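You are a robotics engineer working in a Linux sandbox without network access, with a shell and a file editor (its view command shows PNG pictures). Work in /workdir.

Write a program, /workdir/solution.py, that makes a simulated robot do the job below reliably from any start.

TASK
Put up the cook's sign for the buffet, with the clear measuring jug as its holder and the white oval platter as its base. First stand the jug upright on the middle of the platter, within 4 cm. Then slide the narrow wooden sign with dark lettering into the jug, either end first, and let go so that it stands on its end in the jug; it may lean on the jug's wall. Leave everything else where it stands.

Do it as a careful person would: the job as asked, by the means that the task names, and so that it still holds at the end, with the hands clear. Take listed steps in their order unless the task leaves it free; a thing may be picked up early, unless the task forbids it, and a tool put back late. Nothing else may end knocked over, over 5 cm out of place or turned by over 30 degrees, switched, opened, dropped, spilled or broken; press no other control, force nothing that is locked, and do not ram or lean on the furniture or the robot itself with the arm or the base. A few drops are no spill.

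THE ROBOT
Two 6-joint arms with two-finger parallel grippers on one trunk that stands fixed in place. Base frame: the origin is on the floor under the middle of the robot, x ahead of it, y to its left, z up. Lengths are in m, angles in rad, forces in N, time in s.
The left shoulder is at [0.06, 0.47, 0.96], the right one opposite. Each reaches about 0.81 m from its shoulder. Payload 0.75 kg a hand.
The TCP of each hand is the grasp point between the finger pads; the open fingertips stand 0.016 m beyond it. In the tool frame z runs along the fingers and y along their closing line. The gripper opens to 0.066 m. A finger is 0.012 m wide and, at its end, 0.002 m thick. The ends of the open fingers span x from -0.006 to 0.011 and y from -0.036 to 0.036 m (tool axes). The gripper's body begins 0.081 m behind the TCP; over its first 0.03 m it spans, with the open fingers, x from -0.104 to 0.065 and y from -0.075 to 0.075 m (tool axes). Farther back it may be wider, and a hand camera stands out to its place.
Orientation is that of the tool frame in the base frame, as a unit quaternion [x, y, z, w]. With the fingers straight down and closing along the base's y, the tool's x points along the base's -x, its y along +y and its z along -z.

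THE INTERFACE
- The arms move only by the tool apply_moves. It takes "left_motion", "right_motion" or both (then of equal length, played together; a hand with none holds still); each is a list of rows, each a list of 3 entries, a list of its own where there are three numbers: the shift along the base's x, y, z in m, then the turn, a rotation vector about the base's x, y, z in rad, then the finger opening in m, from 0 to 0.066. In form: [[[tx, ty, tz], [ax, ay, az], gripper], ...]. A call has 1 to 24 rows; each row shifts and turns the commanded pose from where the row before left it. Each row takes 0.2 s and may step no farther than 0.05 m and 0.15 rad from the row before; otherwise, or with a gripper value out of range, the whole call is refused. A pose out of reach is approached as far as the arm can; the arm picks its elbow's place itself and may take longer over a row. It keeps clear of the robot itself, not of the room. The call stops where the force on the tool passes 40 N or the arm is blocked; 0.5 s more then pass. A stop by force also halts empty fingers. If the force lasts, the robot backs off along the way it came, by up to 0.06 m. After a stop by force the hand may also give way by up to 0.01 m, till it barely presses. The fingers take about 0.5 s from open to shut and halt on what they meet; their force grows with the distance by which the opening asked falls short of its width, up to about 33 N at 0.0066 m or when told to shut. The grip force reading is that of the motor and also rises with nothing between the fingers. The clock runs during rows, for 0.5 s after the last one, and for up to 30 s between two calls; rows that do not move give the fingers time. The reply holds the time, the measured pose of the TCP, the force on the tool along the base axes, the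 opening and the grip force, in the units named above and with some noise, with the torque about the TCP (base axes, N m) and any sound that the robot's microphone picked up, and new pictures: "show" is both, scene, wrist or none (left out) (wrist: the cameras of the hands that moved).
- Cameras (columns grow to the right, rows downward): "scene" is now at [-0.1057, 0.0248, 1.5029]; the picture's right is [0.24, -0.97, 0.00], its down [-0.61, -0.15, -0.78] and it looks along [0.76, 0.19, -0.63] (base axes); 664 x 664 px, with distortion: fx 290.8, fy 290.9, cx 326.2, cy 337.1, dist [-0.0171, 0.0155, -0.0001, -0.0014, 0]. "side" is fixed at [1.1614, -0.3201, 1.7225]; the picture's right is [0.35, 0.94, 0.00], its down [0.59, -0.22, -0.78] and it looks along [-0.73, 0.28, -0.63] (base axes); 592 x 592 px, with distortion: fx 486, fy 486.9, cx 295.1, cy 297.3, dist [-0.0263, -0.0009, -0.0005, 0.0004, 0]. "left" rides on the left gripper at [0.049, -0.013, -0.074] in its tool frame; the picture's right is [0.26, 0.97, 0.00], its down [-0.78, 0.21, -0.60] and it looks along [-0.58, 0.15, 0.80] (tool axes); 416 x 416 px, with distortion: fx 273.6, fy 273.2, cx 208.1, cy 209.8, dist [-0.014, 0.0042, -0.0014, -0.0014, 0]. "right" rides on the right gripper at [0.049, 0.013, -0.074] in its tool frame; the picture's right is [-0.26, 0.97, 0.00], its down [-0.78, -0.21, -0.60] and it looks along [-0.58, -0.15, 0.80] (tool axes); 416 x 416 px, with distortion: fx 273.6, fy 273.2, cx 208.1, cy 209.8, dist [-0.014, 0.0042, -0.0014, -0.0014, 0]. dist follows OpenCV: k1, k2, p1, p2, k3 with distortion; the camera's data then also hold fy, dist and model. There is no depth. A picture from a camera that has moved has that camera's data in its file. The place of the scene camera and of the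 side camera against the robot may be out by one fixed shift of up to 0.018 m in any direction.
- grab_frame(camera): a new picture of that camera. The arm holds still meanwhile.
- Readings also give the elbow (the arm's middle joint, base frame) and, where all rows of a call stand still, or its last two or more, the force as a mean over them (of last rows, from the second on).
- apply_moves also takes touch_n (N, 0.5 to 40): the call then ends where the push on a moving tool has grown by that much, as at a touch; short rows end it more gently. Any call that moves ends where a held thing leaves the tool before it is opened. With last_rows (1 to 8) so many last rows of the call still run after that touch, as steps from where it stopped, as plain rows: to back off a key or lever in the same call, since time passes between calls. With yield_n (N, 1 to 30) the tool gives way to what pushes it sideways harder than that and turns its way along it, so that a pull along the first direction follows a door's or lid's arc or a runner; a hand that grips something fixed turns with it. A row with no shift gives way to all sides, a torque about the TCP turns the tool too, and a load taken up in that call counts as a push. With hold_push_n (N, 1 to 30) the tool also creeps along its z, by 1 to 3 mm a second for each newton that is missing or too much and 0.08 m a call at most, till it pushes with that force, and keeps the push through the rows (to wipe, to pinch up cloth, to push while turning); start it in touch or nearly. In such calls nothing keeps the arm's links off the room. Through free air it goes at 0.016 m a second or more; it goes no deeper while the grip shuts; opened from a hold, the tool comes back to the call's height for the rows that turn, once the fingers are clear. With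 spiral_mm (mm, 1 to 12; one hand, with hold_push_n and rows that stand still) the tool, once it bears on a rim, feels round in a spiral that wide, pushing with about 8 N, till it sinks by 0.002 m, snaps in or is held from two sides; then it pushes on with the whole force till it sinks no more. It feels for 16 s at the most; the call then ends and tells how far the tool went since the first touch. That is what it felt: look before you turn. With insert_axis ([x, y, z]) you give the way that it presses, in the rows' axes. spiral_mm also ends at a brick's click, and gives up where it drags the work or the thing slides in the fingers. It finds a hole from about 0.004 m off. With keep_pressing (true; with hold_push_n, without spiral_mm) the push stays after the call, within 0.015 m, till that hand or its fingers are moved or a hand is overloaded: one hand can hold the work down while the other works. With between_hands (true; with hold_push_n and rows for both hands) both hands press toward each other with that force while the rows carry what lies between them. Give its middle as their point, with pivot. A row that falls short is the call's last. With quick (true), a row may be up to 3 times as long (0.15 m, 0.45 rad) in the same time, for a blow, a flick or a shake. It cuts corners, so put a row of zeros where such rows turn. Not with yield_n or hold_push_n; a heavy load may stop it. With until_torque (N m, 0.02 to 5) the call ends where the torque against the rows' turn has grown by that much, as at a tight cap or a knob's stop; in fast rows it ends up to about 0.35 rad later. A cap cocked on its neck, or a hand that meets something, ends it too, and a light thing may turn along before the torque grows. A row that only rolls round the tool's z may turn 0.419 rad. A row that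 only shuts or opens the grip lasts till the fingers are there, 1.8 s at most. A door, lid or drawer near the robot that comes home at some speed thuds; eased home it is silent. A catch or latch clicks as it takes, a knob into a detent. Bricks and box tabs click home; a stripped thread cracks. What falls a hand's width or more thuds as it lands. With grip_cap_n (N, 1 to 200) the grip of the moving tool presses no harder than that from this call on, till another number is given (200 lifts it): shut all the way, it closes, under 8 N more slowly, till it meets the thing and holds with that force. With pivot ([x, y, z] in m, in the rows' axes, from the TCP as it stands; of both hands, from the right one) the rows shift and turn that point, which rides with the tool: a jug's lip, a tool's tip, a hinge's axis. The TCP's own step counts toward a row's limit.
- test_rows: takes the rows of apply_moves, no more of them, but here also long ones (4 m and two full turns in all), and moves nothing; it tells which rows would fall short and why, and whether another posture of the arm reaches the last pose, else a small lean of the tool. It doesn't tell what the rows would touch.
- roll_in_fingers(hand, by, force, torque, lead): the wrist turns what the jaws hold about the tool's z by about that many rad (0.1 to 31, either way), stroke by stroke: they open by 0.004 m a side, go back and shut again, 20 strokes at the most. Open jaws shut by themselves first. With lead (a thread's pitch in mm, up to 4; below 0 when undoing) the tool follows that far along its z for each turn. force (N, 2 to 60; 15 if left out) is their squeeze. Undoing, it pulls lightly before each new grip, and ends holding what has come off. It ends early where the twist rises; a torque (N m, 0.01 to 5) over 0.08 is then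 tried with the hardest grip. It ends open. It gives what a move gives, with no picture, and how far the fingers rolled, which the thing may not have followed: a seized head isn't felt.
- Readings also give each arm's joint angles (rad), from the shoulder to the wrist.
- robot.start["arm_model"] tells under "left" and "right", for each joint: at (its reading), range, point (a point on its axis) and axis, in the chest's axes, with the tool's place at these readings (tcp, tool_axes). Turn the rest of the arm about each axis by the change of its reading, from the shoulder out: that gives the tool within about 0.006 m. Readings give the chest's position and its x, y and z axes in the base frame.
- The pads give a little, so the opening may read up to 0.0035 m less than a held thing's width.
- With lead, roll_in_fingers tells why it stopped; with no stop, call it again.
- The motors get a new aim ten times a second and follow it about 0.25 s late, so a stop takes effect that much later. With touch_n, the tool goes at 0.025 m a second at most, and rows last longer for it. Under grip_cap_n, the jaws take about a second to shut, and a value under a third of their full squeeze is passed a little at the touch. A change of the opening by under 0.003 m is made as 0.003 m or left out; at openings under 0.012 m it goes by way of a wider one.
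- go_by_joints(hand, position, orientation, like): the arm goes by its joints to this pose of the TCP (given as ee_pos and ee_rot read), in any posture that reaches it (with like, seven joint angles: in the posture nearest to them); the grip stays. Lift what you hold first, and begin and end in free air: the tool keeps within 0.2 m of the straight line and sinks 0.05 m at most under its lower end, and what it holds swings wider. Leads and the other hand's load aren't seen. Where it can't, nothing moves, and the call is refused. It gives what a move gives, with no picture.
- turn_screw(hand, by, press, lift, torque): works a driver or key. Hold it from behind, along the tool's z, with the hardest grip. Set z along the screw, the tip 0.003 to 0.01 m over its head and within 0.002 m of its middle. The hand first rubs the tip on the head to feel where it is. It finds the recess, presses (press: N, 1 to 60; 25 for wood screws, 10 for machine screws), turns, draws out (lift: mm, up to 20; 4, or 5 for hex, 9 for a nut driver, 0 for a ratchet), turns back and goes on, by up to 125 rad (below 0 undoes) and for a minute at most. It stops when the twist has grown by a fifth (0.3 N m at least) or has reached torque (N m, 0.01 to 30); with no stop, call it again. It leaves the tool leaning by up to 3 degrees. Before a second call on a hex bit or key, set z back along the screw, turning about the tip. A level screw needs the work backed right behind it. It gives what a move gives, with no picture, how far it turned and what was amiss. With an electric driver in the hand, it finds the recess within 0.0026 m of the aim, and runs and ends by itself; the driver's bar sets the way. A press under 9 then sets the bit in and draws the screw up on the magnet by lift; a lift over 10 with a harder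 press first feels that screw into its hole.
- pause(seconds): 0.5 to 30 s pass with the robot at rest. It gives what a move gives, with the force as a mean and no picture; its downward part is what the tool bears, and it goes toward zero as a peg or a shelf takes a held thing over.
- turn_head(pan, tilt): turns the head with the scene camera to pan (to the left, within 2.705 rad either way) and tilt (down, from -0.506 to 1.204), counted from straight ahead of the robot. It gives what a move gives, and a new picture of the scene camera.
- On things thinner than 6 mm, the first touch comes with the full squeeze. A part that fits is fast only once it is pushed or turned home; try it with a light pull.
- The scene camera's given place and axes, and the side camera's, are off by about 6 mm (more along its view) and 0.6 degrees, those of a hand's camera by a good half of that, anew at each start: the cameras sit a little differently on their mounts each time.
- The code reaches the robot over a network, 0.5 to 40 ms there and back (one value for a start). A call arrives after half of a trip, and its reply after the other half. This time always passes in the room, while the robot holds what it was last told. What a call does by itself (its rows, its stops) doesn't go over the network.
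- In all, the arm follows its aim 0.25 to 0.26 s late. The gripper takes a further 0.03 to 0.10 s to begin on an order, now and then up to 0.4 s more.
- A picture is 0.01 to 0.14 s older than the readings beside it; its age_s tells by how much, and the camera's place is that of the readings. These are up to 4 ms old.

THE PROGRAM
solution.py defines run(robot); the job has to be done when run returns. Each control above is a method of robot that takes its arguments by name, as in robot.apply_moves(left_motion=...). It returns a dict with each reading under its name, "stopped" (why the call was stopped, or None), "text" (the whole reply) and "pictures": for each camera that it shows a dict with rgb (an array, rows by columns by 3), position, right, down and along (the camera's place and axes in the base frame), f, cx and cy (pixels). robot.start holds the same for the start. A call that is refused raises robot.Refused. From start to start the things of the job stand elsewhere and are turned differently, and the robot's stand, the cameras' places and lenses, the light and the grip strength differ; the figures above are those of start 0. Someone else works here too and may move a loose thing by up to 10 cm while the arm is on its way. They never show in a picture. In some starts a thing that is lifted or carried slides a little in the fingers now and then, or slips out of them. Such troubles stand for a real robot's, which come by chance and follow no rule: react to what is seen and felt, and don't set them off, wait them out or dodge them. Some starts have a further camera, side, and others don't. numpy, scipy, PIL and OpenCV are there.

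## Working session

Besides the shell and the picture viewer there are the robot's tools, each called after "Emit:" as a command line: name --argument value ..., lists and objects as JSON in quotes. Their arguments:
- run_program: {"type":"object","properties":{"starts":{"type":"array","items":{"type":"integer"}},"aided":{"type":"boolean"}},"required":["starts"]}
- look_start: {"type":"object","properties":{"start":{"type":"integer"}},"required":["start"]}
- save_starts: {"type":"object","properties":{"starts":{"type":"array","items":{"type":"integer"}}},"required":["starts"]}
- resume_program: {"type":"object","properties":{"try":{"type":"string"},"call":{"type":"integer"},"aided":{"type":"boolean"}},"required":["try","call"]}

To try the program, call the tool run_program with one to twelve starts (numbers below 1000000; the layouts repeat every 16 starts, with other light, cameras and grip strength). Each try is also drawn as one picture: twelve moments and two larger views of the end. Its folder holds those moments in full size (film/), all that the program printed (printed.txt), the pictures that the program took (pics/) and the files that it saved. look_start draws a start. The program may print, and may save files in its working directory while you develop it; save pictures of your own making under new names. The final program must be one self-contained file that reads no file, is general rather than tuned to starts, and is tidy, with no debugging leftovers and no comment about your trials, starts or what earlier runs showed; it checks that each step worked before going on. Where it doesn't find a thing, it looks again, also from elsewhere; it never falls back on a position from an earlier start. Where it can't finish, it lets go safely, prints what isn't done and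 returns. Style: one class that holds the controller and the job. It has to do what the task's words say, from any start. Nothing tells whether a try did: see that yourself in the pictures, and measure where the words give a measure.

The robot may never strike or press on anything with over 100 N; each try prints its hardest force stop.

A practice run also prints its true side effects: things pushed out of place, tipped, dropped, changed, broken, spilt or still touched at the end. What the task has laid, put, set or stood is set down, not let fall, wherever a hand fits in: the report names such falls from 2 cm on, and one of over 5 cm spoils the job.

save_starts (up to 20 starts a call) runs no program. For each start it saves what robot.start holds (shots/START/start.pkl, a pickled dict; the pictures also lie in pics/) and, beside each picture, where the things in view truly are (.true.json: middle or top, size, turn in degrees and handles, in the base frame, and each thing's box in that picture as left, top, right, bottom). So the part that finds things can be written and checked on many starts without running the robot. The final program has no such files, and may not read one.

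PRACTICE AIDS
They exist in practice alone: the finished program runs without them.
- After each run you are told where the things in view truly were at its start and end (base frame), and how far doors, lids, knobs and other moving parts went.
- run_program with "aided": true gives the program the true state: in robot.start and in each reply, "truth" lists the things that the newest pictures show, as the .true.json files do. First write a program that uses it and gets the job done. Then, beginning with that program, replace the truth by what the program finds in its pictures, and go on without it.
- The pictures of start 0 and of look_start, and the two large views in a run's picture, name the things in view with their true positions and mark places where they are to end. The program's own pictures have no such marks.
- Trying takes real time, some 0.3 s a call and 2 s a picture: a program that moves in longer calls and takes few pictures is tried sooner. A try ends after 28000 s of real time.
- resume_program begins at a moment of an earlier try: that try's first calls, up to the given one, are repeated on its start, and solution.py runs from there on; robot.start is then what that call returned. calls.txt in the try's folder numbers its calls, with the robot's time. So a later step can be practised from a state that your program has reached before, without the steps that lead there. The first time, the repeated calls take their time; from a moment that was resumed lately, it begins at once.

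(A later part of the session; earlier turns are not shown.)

View /tmp/a.png

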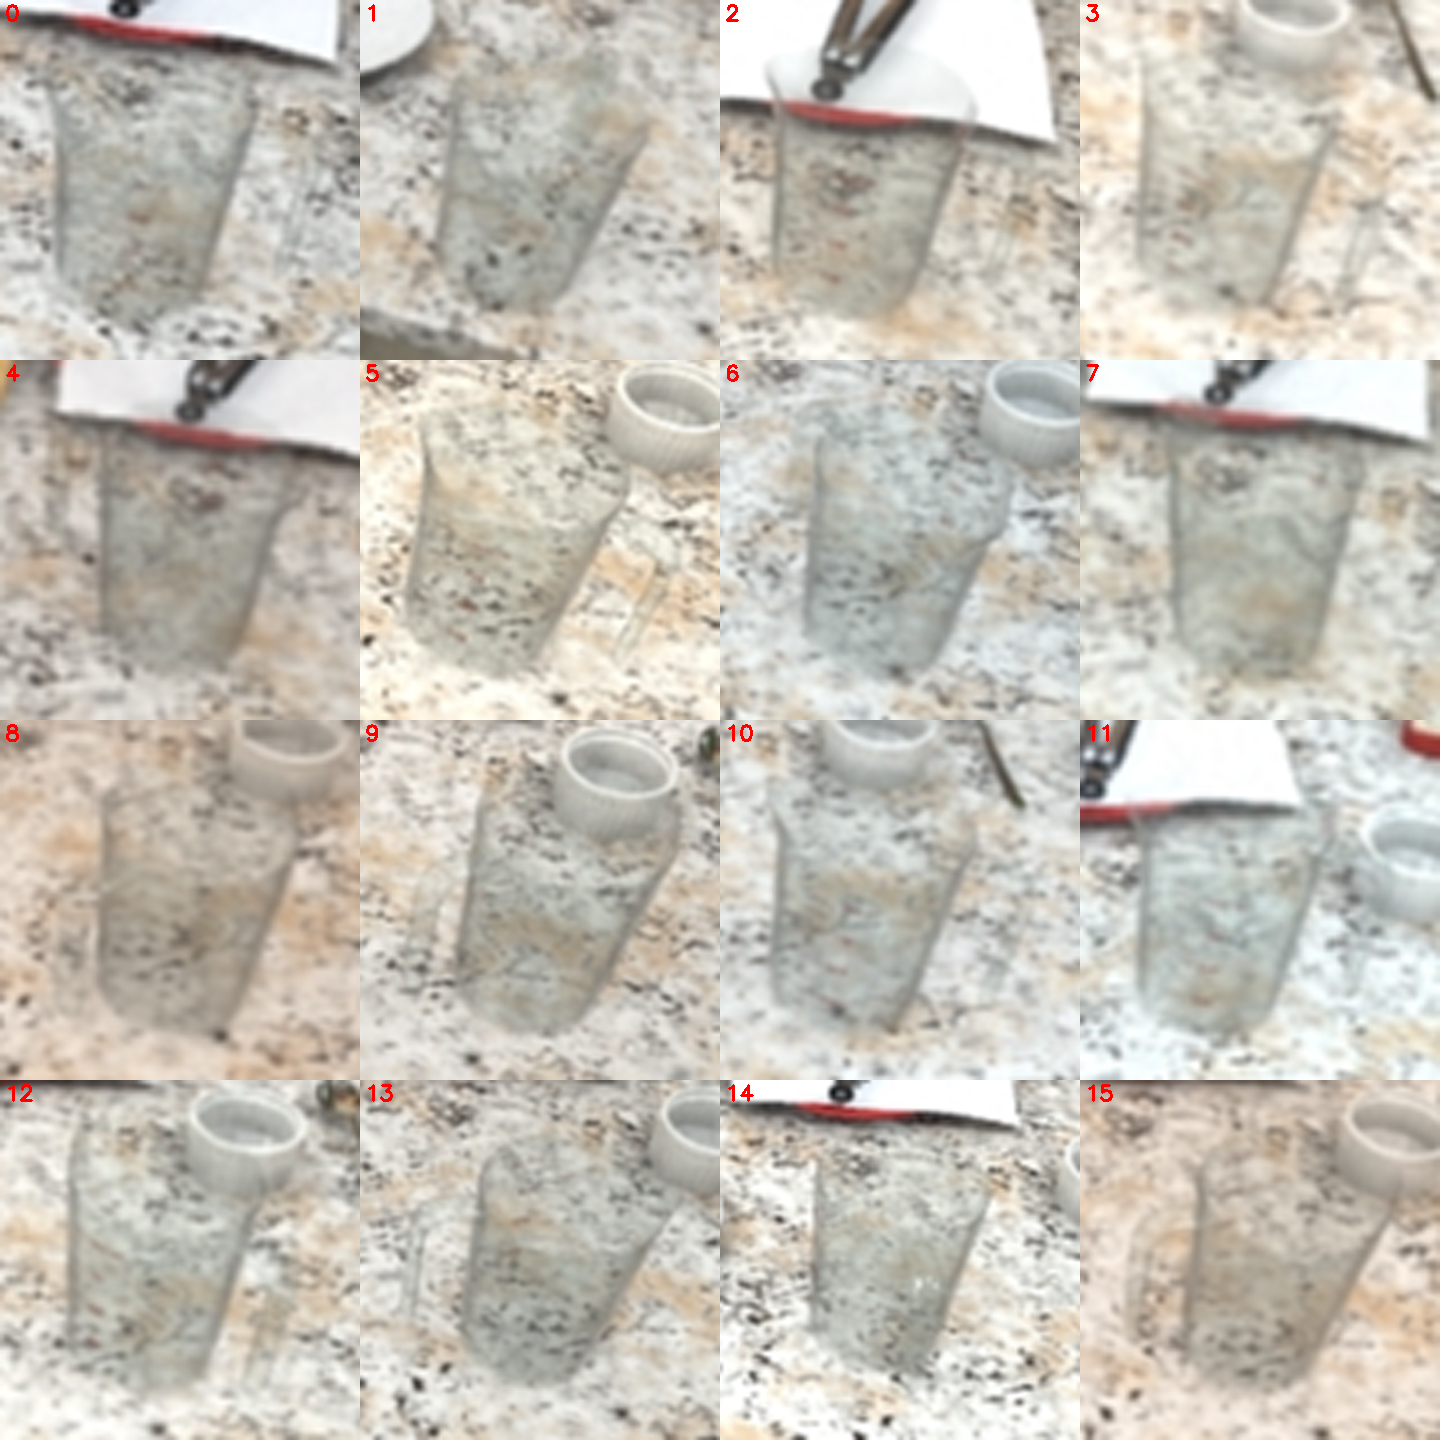

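View /tmp/b.png

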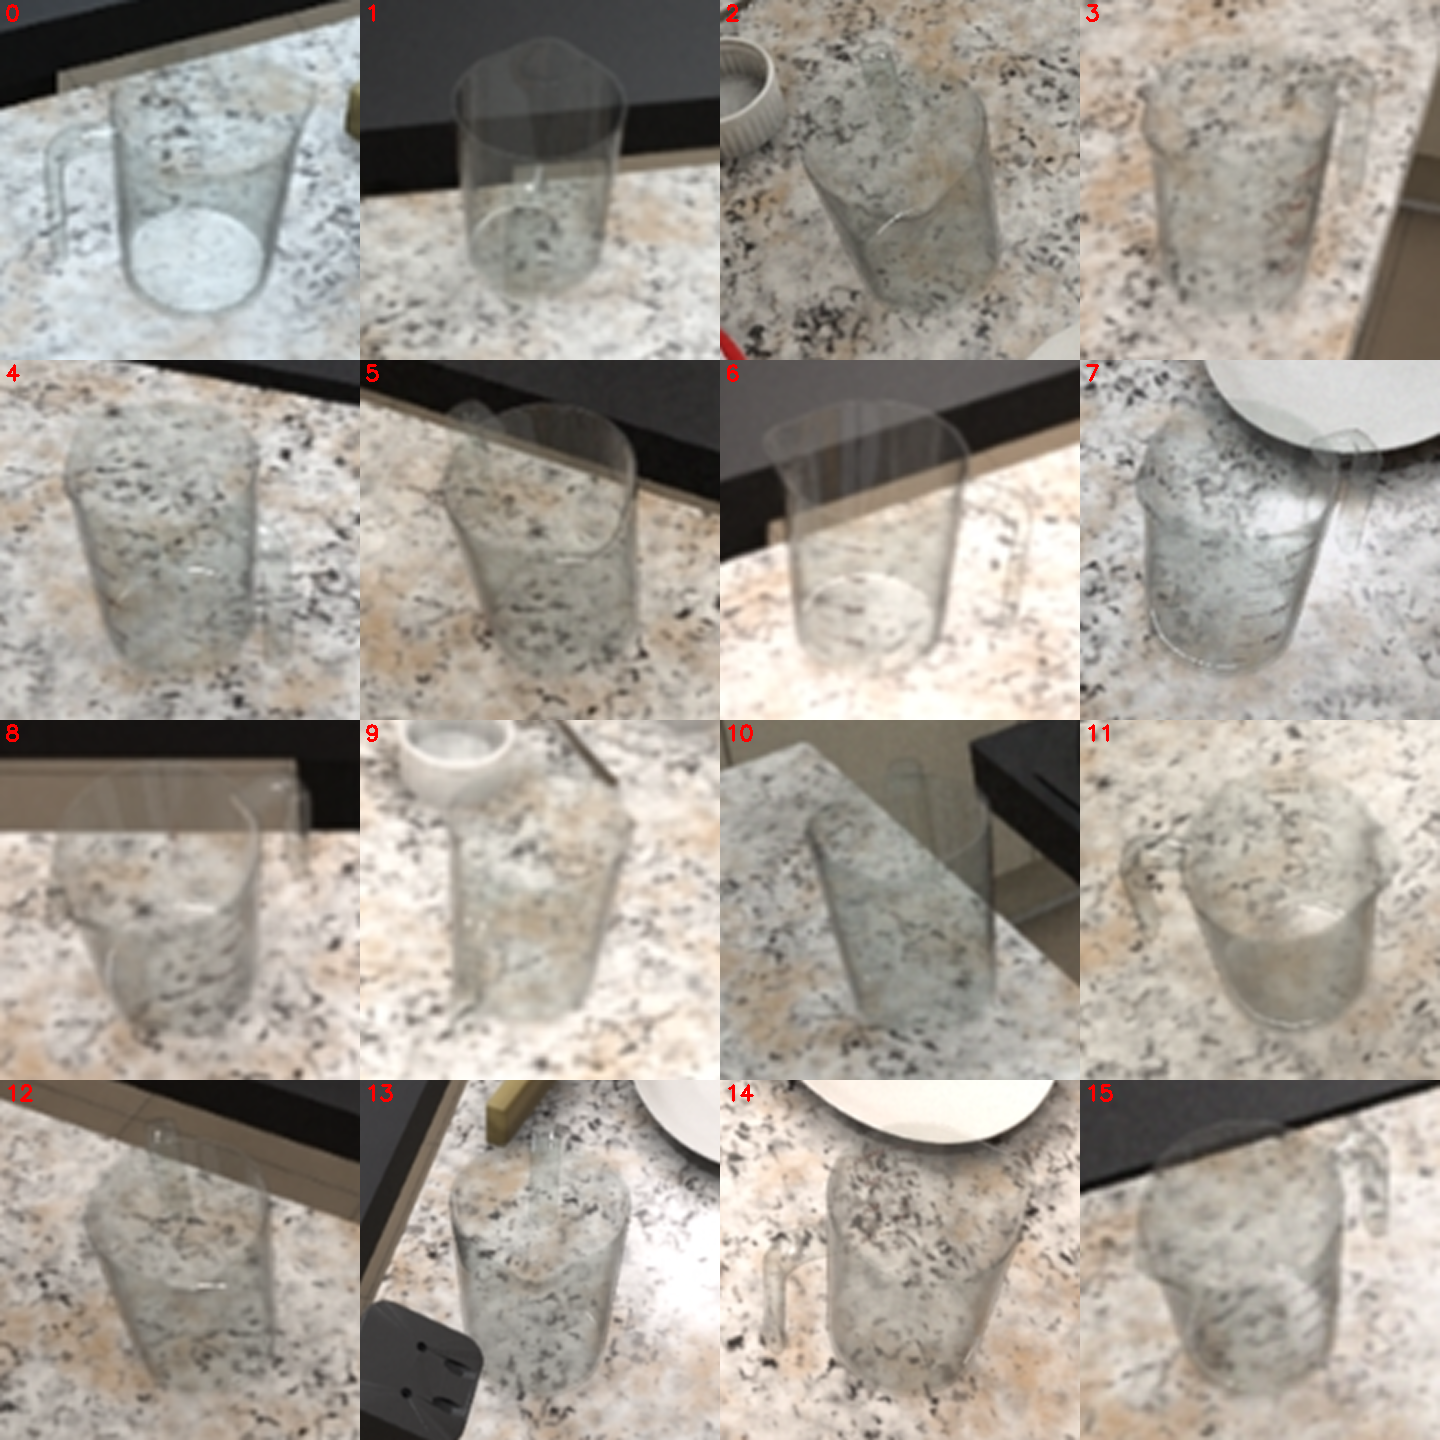

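View /tmp/c.png

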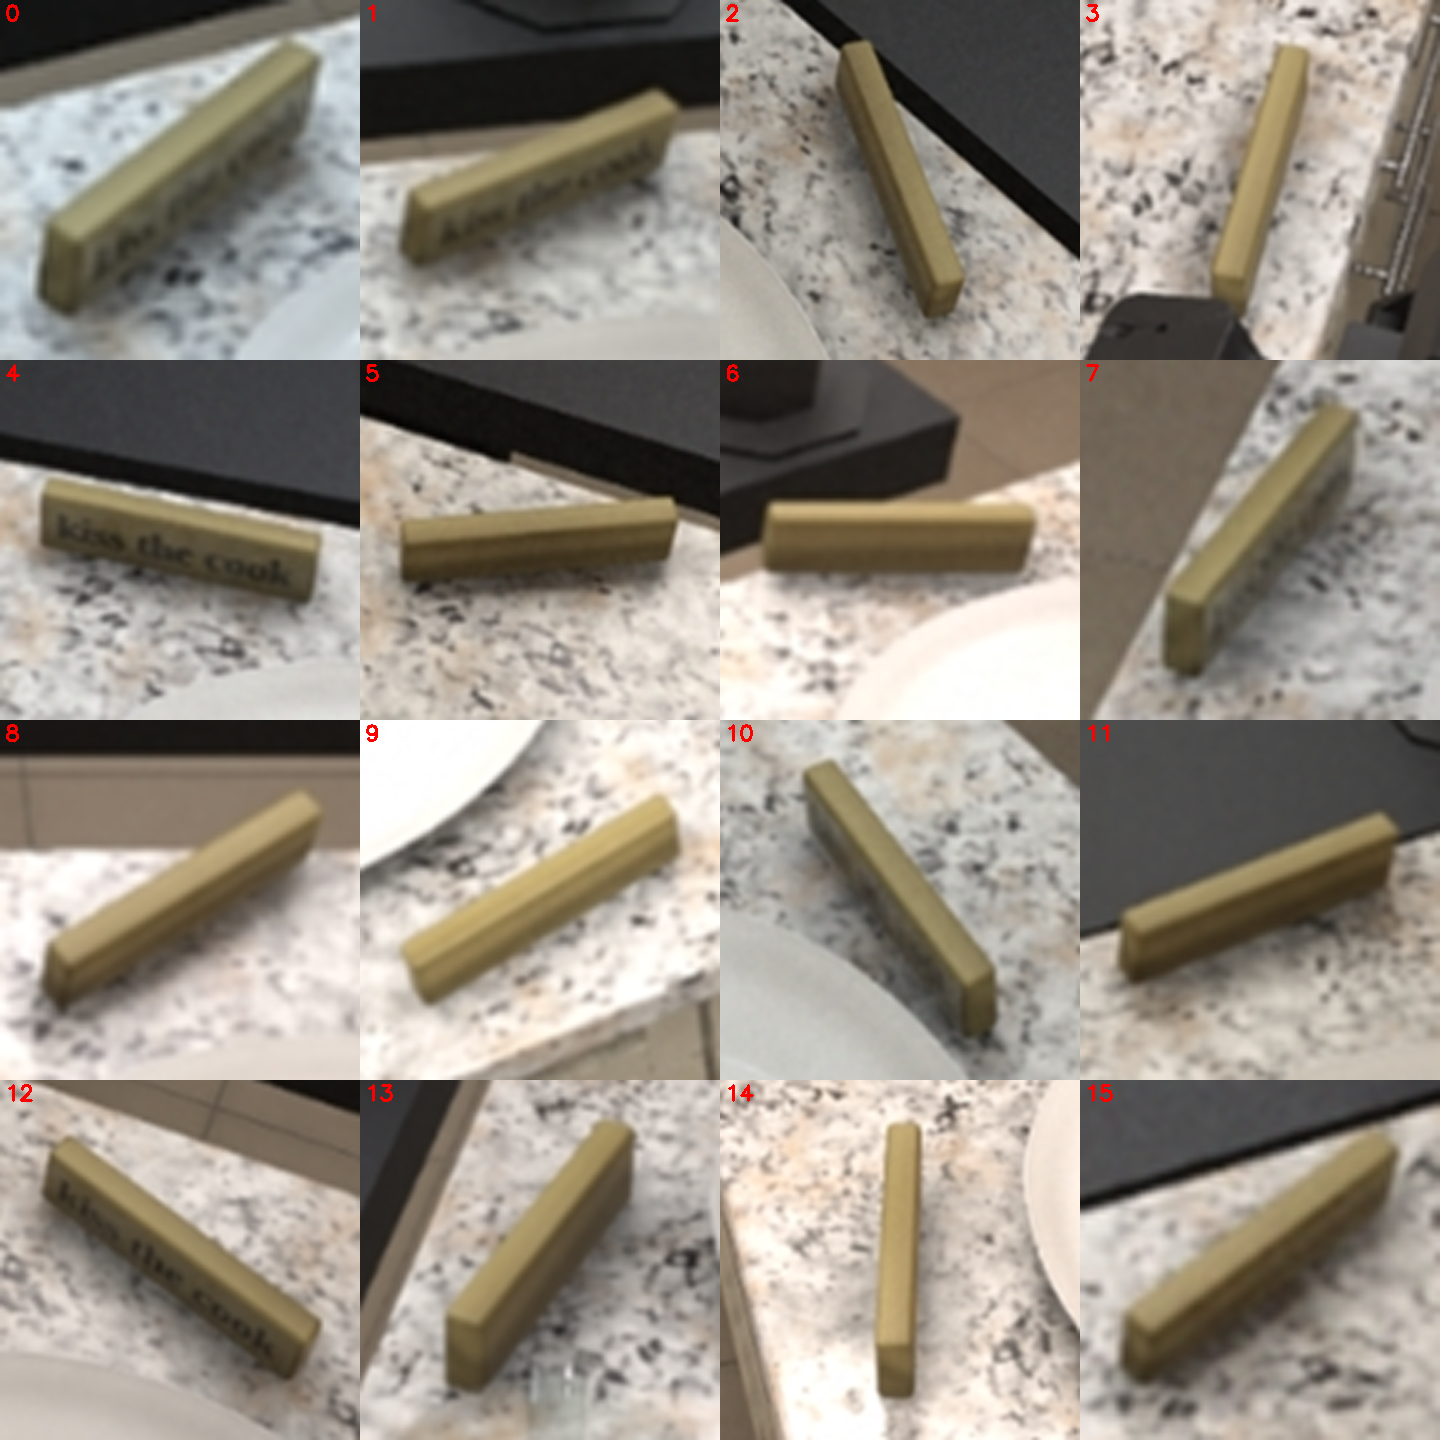

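```bash
mkdir -p /workdir/dev; cd /workdir/dev; cat > kin.py <<'E'
import numpy as np
from scipy.spatial.transform import Rotation as Rot

def rv(v): return Rot.from_rotvec(v).as_matrix()
def logr(R): return Rot.from_matrix(R).as_rotvec()

class Arm:
    def __init__(s, start, hand):
        m=start['arm_model'][hand]; k=[0,1,3,4,5,6]
        s.k=k
        s.o=np.array(start['chest position'])
        s.at=np.array(m['at'])[k]; s.rng=np.array(m['range'])[k]
        s.pt=np.array(m['point'])[k]+s.o; s.ax=np.array(m['axis'])[k]; s.ax/=np.linalg.norm(s.ax,axis=1)[:,None]
        s.tcp=np.array(m['tcp'])+s.o; s.R=Rot.from_matrix(np.array(m['tool_axes']).T).as_matrix()
        s.sh=s.pt[1]
    def fk(s,q,jac=False):
        R=np.eye(3); t=np.zeros(3); A=[];P=[]
        Rs=rv(s.ax*(q-s.at)[:,None])
        for i in range(6):
            A.append(R@s.ax[i]); P.append(R@s.pt[i]+t)
            t=t+R@(s.pt[i]-Rs[i]@s.pt[i]); R=R@Rs[i]
        p=R@s.tcp+t
        if jac:
            A=np.array(A);P=np.array(P)
            return p,R@s.R,np.vstack([np.cross(A,p-P).T,A.T])
        return p,R@s.R
    def ik(s,p,R,q0,it=60):
        q=q0.copy()
        for _ in range(it):
            p1,R1,J=s.fk(q,True); e=np.r_[p-p1,logr(R@R1.T)*0.2]; J[3:]*=0.2
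            if np.linalg.norm(e)<1e-4: break
            dq=J.T@np.linalg.solve(J@J.T+1e-4*np.eye(6),e); dq*=min(1,0.4/abs(dq).max())
            q=np.clip(q+dq,s.rng[:,0],s.rng[:,1])
        return q,np.linalg.norm(e)

def tool(az,tilt,flip=False):
    """fingers lean by tilt from straight down toward azimuth az; flip: camera on top"""
    R=rv([0,0,az])@rv([0,-tilt,0])@np.diag([-1.,1,-1])
    return R@np.diag([-1.,-1,1]) if flip else R
E
python3 - <<'E'
import pickle,sys; sys.path.insert(0,'/workdir/dev')
from kin import *
s=pickle.load(open('/workdir/shots/0/start.pkl','rb'))
a=Arm(s,'left')
np.set_printoptions(precision=3,suppress=True)
print(a.fk(a.at))
for d in (0.5,0.6,0.65,0.7):
  for z in (1.04,1.15,1.22):
    for tilt in (30,45,60):
        az=-0.6; p=a.sh+np.array([np.cos(az)*d,np.sin(az)*d,0]); p[2]=z
        q,e=a.ik(p,tool(az+0.25,np.radians(tilt),True),np.array([0.6,0.3,1.0,0,1,2.7]))
        print(d,z,tilt,q,round(e,4))
E
```

```text
(array([0.3  , 0.47 , 1.158]), array([[-1.   ,  0.003, -0.008],
       [ 0.003,  1.   ,  0.   ],
       [ 0.008,  0.   , -1.   ]]))
0.5 1.04 30 [ 0.66   0.158  1.527 -0.186  0.961  3.054] 0.0929
0.5 1.04 45 [ 0.693  0.05   1.775 -0.425  0.604  3.054] 0.1381
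0.5 1.04 60 [ 0.719 -0.     1.975 -1.111  0.341  3.054] 0.2732
0.5 1.15 30 [ 0.661  0.188  1.115 -0.157  1.337  3.054] 0.0789
0.5 1.15 45 [ 0.695  0.023  1.438 -0.297  0.945  3.054] 0.1025
0.5 1.15 60 [ 0.725 -0.08   1.696 -0.593  0.593  3.054] 0.158
0.5 1.22 30 [ 0.661  0.343  0.623 -0.154  1.67   3.054] 0.0685
0.5 1.22 45 [ 0.695  0.084  1.121 -0.26   1.192  3.054] 0.0866
0.5 1.22 60 [ 0.726 -0.063  1.444 -0.456  0.799  3.054] 0.1222
0.6 1.04 30 [ 0.649  0.538  0.946 -0.161  1.157  3.054] 0.0824
0.6 1.04 45 [ 0.674  0.38   1.309 -0.343  0.723  3.054] 0.1163
0.6 1.04 60 [ 0.694  0.308  1.556 -0.854  0.385  3.054] 0.2161
0.6 1.15 30 [ 0.65   0.632  0.435 -0.147  1.556  3.054] 0.0654
0.6 1.15 45 [ 0.675  0.415  0.883 -0.255  1.097  3.054] 0.0877
0.6 1.15 60 [ 0.697  0.261  1.258 -0.493  0.663  3.054] 0.1332
0.6 1.22 30 [ 0.652  0.545  0.435 -0.145  1.615  3.054] 0.0814
0.6 1.22 45 [ 0.676  0.613  0.297 -0.23   1.466  3.054] 0.0632
0.6 1.22 60 [ 0.698  0.314  0.942 -0.384  0.902  3.054] 0.1021
0.65 1.04 30 [ 0.645  0.953  0.184 -0.147  1.493  3.054] 0.0709
0.65 1.04 45 [ 0.667  0.581  0.98  -0.298  0.843  3.054] 0.1031
0.65 1.04 60 [ 0.685  0.476  1.292 -0.698  0.448  3.054] 0.1813
0.65 1.15 30 [ 0.647  0.676  0.435 -0.143  1.486  3.054] 0.0825
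0.65 1.15 45 [ 0.668  0.858  0.085 -0.225  1.43   3.054] 0.0734
0.65 1.15 60 [ 0.687  0.468  0.939 -0.426  0.759  3.054] 0.1156
0.65 1.22 30 [ 0.649  0.591  0.435 -0.141  1.544  3.054] 0.1074
0.65 1.22 45 [ 0.67   0.596  0.435 -0.221  1.321  3.054] 0.0769
0.65 1.22 60 [ 0.688  0.653  0.364 -0.323  1.125  3.054] 0.0808
0.7 1.04 30 [ 0.643  0.861  0.435 -0.145  1.306  3.054] 0.0823
0.7 1.04 45 [ 0.662  1.044  0.109 -0.232  1.233  3.054] 0.0776
0.7 1.04 60 [ 0.678  0.679  0.944 -0.542  0.563  3.054] 0.1453
0.7 1.15 30 [ 0.645  0.716  0.435 -0.14   1.418  3.054] 0.11
0.7 1.15 45 [ 0.663  0.729  0.435 -0.224  1.189  3.054] 0.0818
0.7 1.15 60 [ 0.68   0.901  0.151 -0.323  1.083  3.054] 0.0819
0.7 1.22 30 [ 0.646  0.633  0.435 -0.138  1.475  3.054] 0.1379
0.7 1.22 45 [ 0.665  0.642  0.435 -0.214  1.249  3.054] 0.1015
0.7 1.22 60 [ 0.681  0.668  0.435 -0.315  1.009  3.054] 0.0793
```

```bash
cd /workdir; cat dev/kin.py > solution.py; cat >> solution.py <<'E'

import pickle
def run(robot):
    st=robot.start; log=[('start',st)]
    T={o['name']:o for o in st['truth']} if isinstance(st['truth'],list) else None
    print(st['truth'])
    j=T['measuring jug']; yaw=np.radians(j['yaw'])
    c=np.array(j['centre'])-0.015*np.array([np.cos(yaw),np.sin(yaw),0])
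    a=Arm(st,'left')
    az=np.arctan2(*(c-a.sh)[1::-1]); u=np.array([np.cos(az),np.sin(az),0]); n=np.array([-u[1],u[0],0])
    def solve(p,R):
        best=None
        for q6 in (-2.6,0,2.6):
            q,e=a.ik(p,R,np.array([-az,0.3,1.0,0,1,q6]))
            if best is None or e<best[1]-1e-3: best=(q,e)
        return best
    def go(p,R,tag):
        q,e=solve(p,R); print(tag,'ik',q.round(2),round(e,4))
        if e>0.002: return
        try:
            r=robot.go_by_joints(hand='left',position=p.tolist(),orientation=Rot.from_matrix(R).as_quat().tolist(),like=np.insert(q,2,0).tolist())
        except robot.Refused as ex:
            print('refused',ex); return
        print(r['text']); print('err',np.array(r['left_ee_pos'])-p, logr(Rot.from_quat(r['left_ee_rot']).as_matrix()@R.T))
        r=robot.grab_frame(camera='left'); log.append((tag,r))
        r=robot.grab_frame(camera='scene'); log.append((tag+'s',r))
    z=np.array([0,0,1.]); c0=c.copy(); c0[2]=0
    go(c0-0.22*u+1.12*z,tool(az,0.2),'std1')
    go(c0-0.20*u+0.08*n+1.12*z,tool(az-0.4,0.2),'std2')
    go(c0-0.12*u+1.18*z,tool(az-0.2,1.0,True),'flip1')
    go(c0-0.05*u+0.05*n+1.15*z,tool(az-0.2,0.9,True),'flip2')
    go(c0-0.15*u+1.12*z,tool(az-0.2,1.3,True),'flip3')
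    r=robot.apply_moves(left_motion=[[[0,0,0],[0,0,0],0.0]]*4,show='wrist'); log.append(('shut',r)); print(r['text'])
    for k in range(3):
        r=robot.apply_moves(left_motion=[[[0,0,0],[0,0,0],0.0]]*2); print(r['left_ee_pos'],r['left_ee_rot'])
    for k in range(3):
        r=robot.apply_moves(left_motion=[[[0,0,0.01],[0,0,0],0.0]]); print(r['time'],r['left_ee_pos'],r['left_ee_rot'],r['left_contact_force'])
    for k in range(3):
        r=robot.apply_moves(left_motion=[[[0,0,-0.01],[0,0,0],0.0]]); print(r['time'],r['left_ee_pos'],r['left_ee_rot'],r['left_contact_force'])
    print(robot.test_rows(left_motion=[[[0.3,0,0],[0,0,0],0.0]]))
    pickle.dump(log,open('log.pkl','wb'))
E
```

```text
(no output)
```

Emit:
run_program --starts '[0]' --aided true

```text
start 0: the program ran to its end; ended at 19 s after 26 calls; force stops 0; side effects: none; picture: runs/002_start0/film.png
truly, at the start (base frame, m): measuring jug middle [0.527, -0.018, 0.982], turned -97.0 degrees; serving platter middle [0.62, 0.32, 0.924], turned -90.0 degrees; wooden sign middle [0.429, 0.228, 0.932], turned 113.0 degrees; dial middle [0.67, -0.41, 0.958], turned to 0.0 degrees (shut 0.0, open 355.0); kitchen timer middle [0.67, -0.41, 0.927], turned -105.0 degrees
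truly, at the end (base frame, m): measuring jug middle [0.527, -0.018, 0.982], turned -97.0 degrees; serving platter middle [0.62, 0.32, 0.924], turned -90.0 degrees; wooden sign middle [0.429, 0.228, 0.932], turned 113.0 degrees; dial middle [0.67, -0.41, 0.958], turned to 0.0 degrees (shut 0.0, open 355.0); kitchen timer middle [0.67, -0.41, 0.927], turned -105.0 degrees; tongs lock ring middle [0.823, 0.026, 0.929], slid to -0.0 (shut 0.0, open 0.013); sauce bowl middle [0.69, -0.2, 0.933], turned -90.0 degrees
truly, parts that move: dial turns from 0 (shut) to 355 (open) degrees: 0 at the start, 0 to 0 on the way, 0 at the end; tongs lock ring slides from 0 (shut) to 13 (open) mm: -0 at the start, -0 to -0 on the way, -0 at the end; top linen unit drawer slides from 0 (shut) to 495 (open) mm: 0 at the start, 0 to 0 on the way, 0 at the end
6]
right_mean force: [-0.63, 0.52, -0.92]
right_ft_torque: [-0.04, -0.17, 0.0]
right_opening: 0.0659
right_grasp_force: 0.1
right_joint angles: [-0.002, -0.335, 0.0, 1.583, 0.0, 1.904, -0.003]
right_elbow: [0.0171, -0.47, 1.263]
left joints allow a turn about the tool's z of: [4.538, -1.571]
chest position: [-0.0001, -0.0, 0.9602]
chest axes: [[1.0, 0.0, 0.0], [0.0, 1.0, 0.0], [0.0, 0.0, 1.0]]
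head pan, tilt: [0.241, 0.679]
[0.4267, 0.101, 1.1011] [0.712, -0.38, 0.517, 0.285]
[0.4266, 0.1011, 1.1012] [0.712, -0.38, 0.517, 0.285]
[0.4266, 0.1011, 1.1014] [0.712, -0.38, 0.517, 0.286]
15.1 [0.4262, 0.1014, 1.1052] [0.716, -0.38, 0.512, 0.285] [0.6, -1.2, -7.3]
15.8 [0.4268, 0.1013, 1.1155] [0.715, -0.38, 0.513, 0.285] [0.8, -0.1, -5.9]
16.6 [0.4265, 0.1014, 1.1248] [0.715, -0.38, 0.513, 0.285] [-0.5, -2.2, -6.7]
17.3 [0.4267, 0.1013, 1.1266] [0.708, -0.381, 0.521, 0.286] [8.2, -7.5, 1.4]
18.0 [0.4255, 0.1022, 1.1212] [0.706, -0.38, 0.523, 0.287] [7.6, -4.0, 2.7]
18.8 [0.4245, 0.1033, 1.1163] [0.703, -0.381, 0.528, 0.287] [3.3, -2.6, 3.6]
{'stopped': None, 'text': 'left hand would fall short: row 1 (row 1: the arm is stretched; short by 0.025 m and 0.0 rad; no clear posture reaches the last pose from here)', 'left hand would fall short': 'row 1 (row 1: the arm is stretched; short by 0.025 m and 0.0 rad; no clear posture reaches the last pose from here)', 'truth': [{'name': 'measuring jug', 'centre': [0.527, -0.018, 0.982], 'size': [0.173, 0.12, 0.145], 'yaw': -97.0, 'tilt': 0, 'foot_top_z': [0.91, 1.055], 'handles': [[0.517, -0.097, 0.99]]}, {'name': 'serving platter', 'centre': [0.62, 0.32, 0.924], 'size': [0.36, 0.246, 0.028], 'yaw': -90.0, 'tilt': 0, 'foot_top_z': [0.91, 0.938]}, {'name': 'wooden sign', 'centre': [0.429, 0.228, 0.932], 'size': [0.17, 0.02, 0.045], 'yaw': 113.0, 'tilt': 0, 'foot_top_z': [0.91, 0.955]}, {'name': 'dial', 'centre': [0.67, -0.41, 0.958], 'moves': 'turns', 'axis': [0.0, 0.0, -1.0], 'pivot': [0.67, -0.41, 0.949], 'now': 0.0, 'shut_open': [0.0, 355.0]}, {'name': 'kitchen timer', 'centre': [0.67, -0.41, 0.927], 'size': [0.062, 0.062, 0.034], 'yaw': -105.0, 'tilt': 0, 'foot_top_z': [0.91, 0.944]}, {'name': 'tongs lock ring', 'centre': [0.823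, 0.026, 0.929], 'handles': [[0.82, 0.027, 0.929]], 'moves': 'slides', 'axis': [-0.95, 0.31, -0.05], 'now': -0.0, 'shut_open': [0.0, 0.013]}, {'name': 'sauce bowl', 'centre': [0.69, -0.2, 0.933], 'size': [0.09, 0.088, 0.046], 'yaw': -90.0, 'tilt': 0, 'foot_top_z': [0.91, 0.956]}], 'pictures': {}}
```

```bash
cd /workdir; ls runs/002_start0 runs/002_start0/pics; cat runs/002_start0/calls.txt | cut -c1-150; grep -E "^(std|flip|err|refus|left_joint|left_contact|left_open|left_grasp|left_mean)" runs/002_start0/printed.txt; python3 -c "
import pickle, cv2, numpy as np
log=pickle.load(open('runs/002_start0/log.pkl','rb'))
ims=[cv2.resize(r['pictures']['left']['rgb'][...,::-1],None,fx=1.4,fy=1.4,interpolation=cv2.INTER_CUBIC) for t,r in log[1:] if 'left' in r['pictures']]
while len(ims)<6: ims.append(ims[0]*0)
cv2.imwrite('/tmp/a.png',np.vstack([np.hstack(ims[:3]),np.hstack(ims[3:6])]))
"
```

```text
runs/002_start0:
calls.txt
film
film.png
log.pkl
pics
printed.txt
solution.py

runs/002_start0/pics:
000_left.json
000_left.png
000_right.json
000_right.png
000_scene.json
000_scene.png
000_side.json
000_side.png
002_left.json
002_left.png
003_scene.json
003_scene.png
005_left.json
005_left.png
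006_scene.json
006_scene.png
008_left.json
008_left.png
009_scene.json
009_scene.png
011_left.json
011_left.png
012_scene.json
012_scene.png
014_left.json
014_left.png
015_scene.json
015_scene.png
016_left.json
016_left.png
1 1.7 s go_by_joints
2 1.7 s grab_frame
3 1.7 s grab_frame
4 2.9 s go_by_joints
5 3.0 s grab_frame
6 3.0 s grab_frame
7 6.2 s go_by_joints
8 6.2 s grab_frame
9 6.2 s grab_frame
10 7.5 s go_by_joints
11 7.5 s grab_frame
12 7.5 s grab_frame
13 9.7 s go_by_joints
14 9.7 s grab_frame
15 9.8 s grab_frame
16 11.5 s apply_moves
17 12.5 s apply_moves
18 13.4 s apply_moves
19 14.3 s apply_moves
20 15.1 s apply_moves
21 15.8 s apply_moves
22 16.6 s apply_moves
23 17.3 s apply_moves
24 18.0 s apply_moves
25 18.8 s apply_moves
26 18.8 s test_rows
std1 ik [ 0.79  0.19  1.14 -0.    1.62 -0.  ] 0.0
left_contact_force: [-9.7, 11.3, -8.2]
left_opening: 0.0659
left_grasp_force: 0.1
left_joint angles: [0.787, 0.192, 0.0, 1.152, -0.002, 1.621, -0.002]
err [-0.00095696  0.00285897 -0.0062    ] [0.01785498 0.01477161 0.00108404]
std2 ik [ 0.57  0.33  0.93  0.12  1.72 -0.59] 0.0
left_contact_force: [-17.2, 11.2, -12.2]
left_opening: 0.0659
left_grasp_force: 0.1
left_joint angles: [0.578, 0.337, 0.0, 0.941, 0.106, 1.714, -0.586]
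err [-0.00125536 -0.00095298 -0.0065    ] [0.0134345  0.00960015 0.00174049]
flip1 ik [0.7  0.08 1.37 0.36 0.74 2.71] 0.0001
left_contact_force: [16.3, -12.1, 7.5]
left_opening: 0.0659
left_grasp_force: 0.0
left_joint angles: [0.7, 0.122, 0.0, 1.377, 0.365, 0.74, 2.698]
err [ 0.00634709 -0.00341701 -0.0225    ] [ 0.0312452   0.02834594 -0.00252458]
flip2 ik [0.62 0.42 0.93 0.36 0.95 2.69] 0.0
left_contact_force: [-18.8, 12.0, -11.1]
left_opening: 0.0659
left_grasp_force: 0.0
left_joint angles: [0.618, 0.428, 0.0, 0.941, 0.356, 0.96, 2.693]
err [-0.00064208 -0.00109817 -0.0095    ] [ 0.01465317  0.01868994 -0.00139429]
flip3 ik [ 0.67 -0.05  1.93  1.63  0.3   1.42] 0.0001
left_contact_force: [12.8, -8.4, -0.5]
left_opening: 0.0659
left_grasp_force: 0.0
left_joint angles: [0.67, -0.019, 0.0, 1.929, 1.646, 0.309, 1.401]
err [ 0.00516588 -0.00222422 -0.0177    ] [ 0.02086135  0.02309997 -0.00229503]
left_contact_force: [7.9, -5.0, -3.4]
left_mean force: [10.08, -5.83, -2.66]
left_opening: 0.0
left_grasp_force: 26.4
left_joint angles: [0.672, -0.021, 0.0, 1.93, 1.62, 0.307, 1.431]
```

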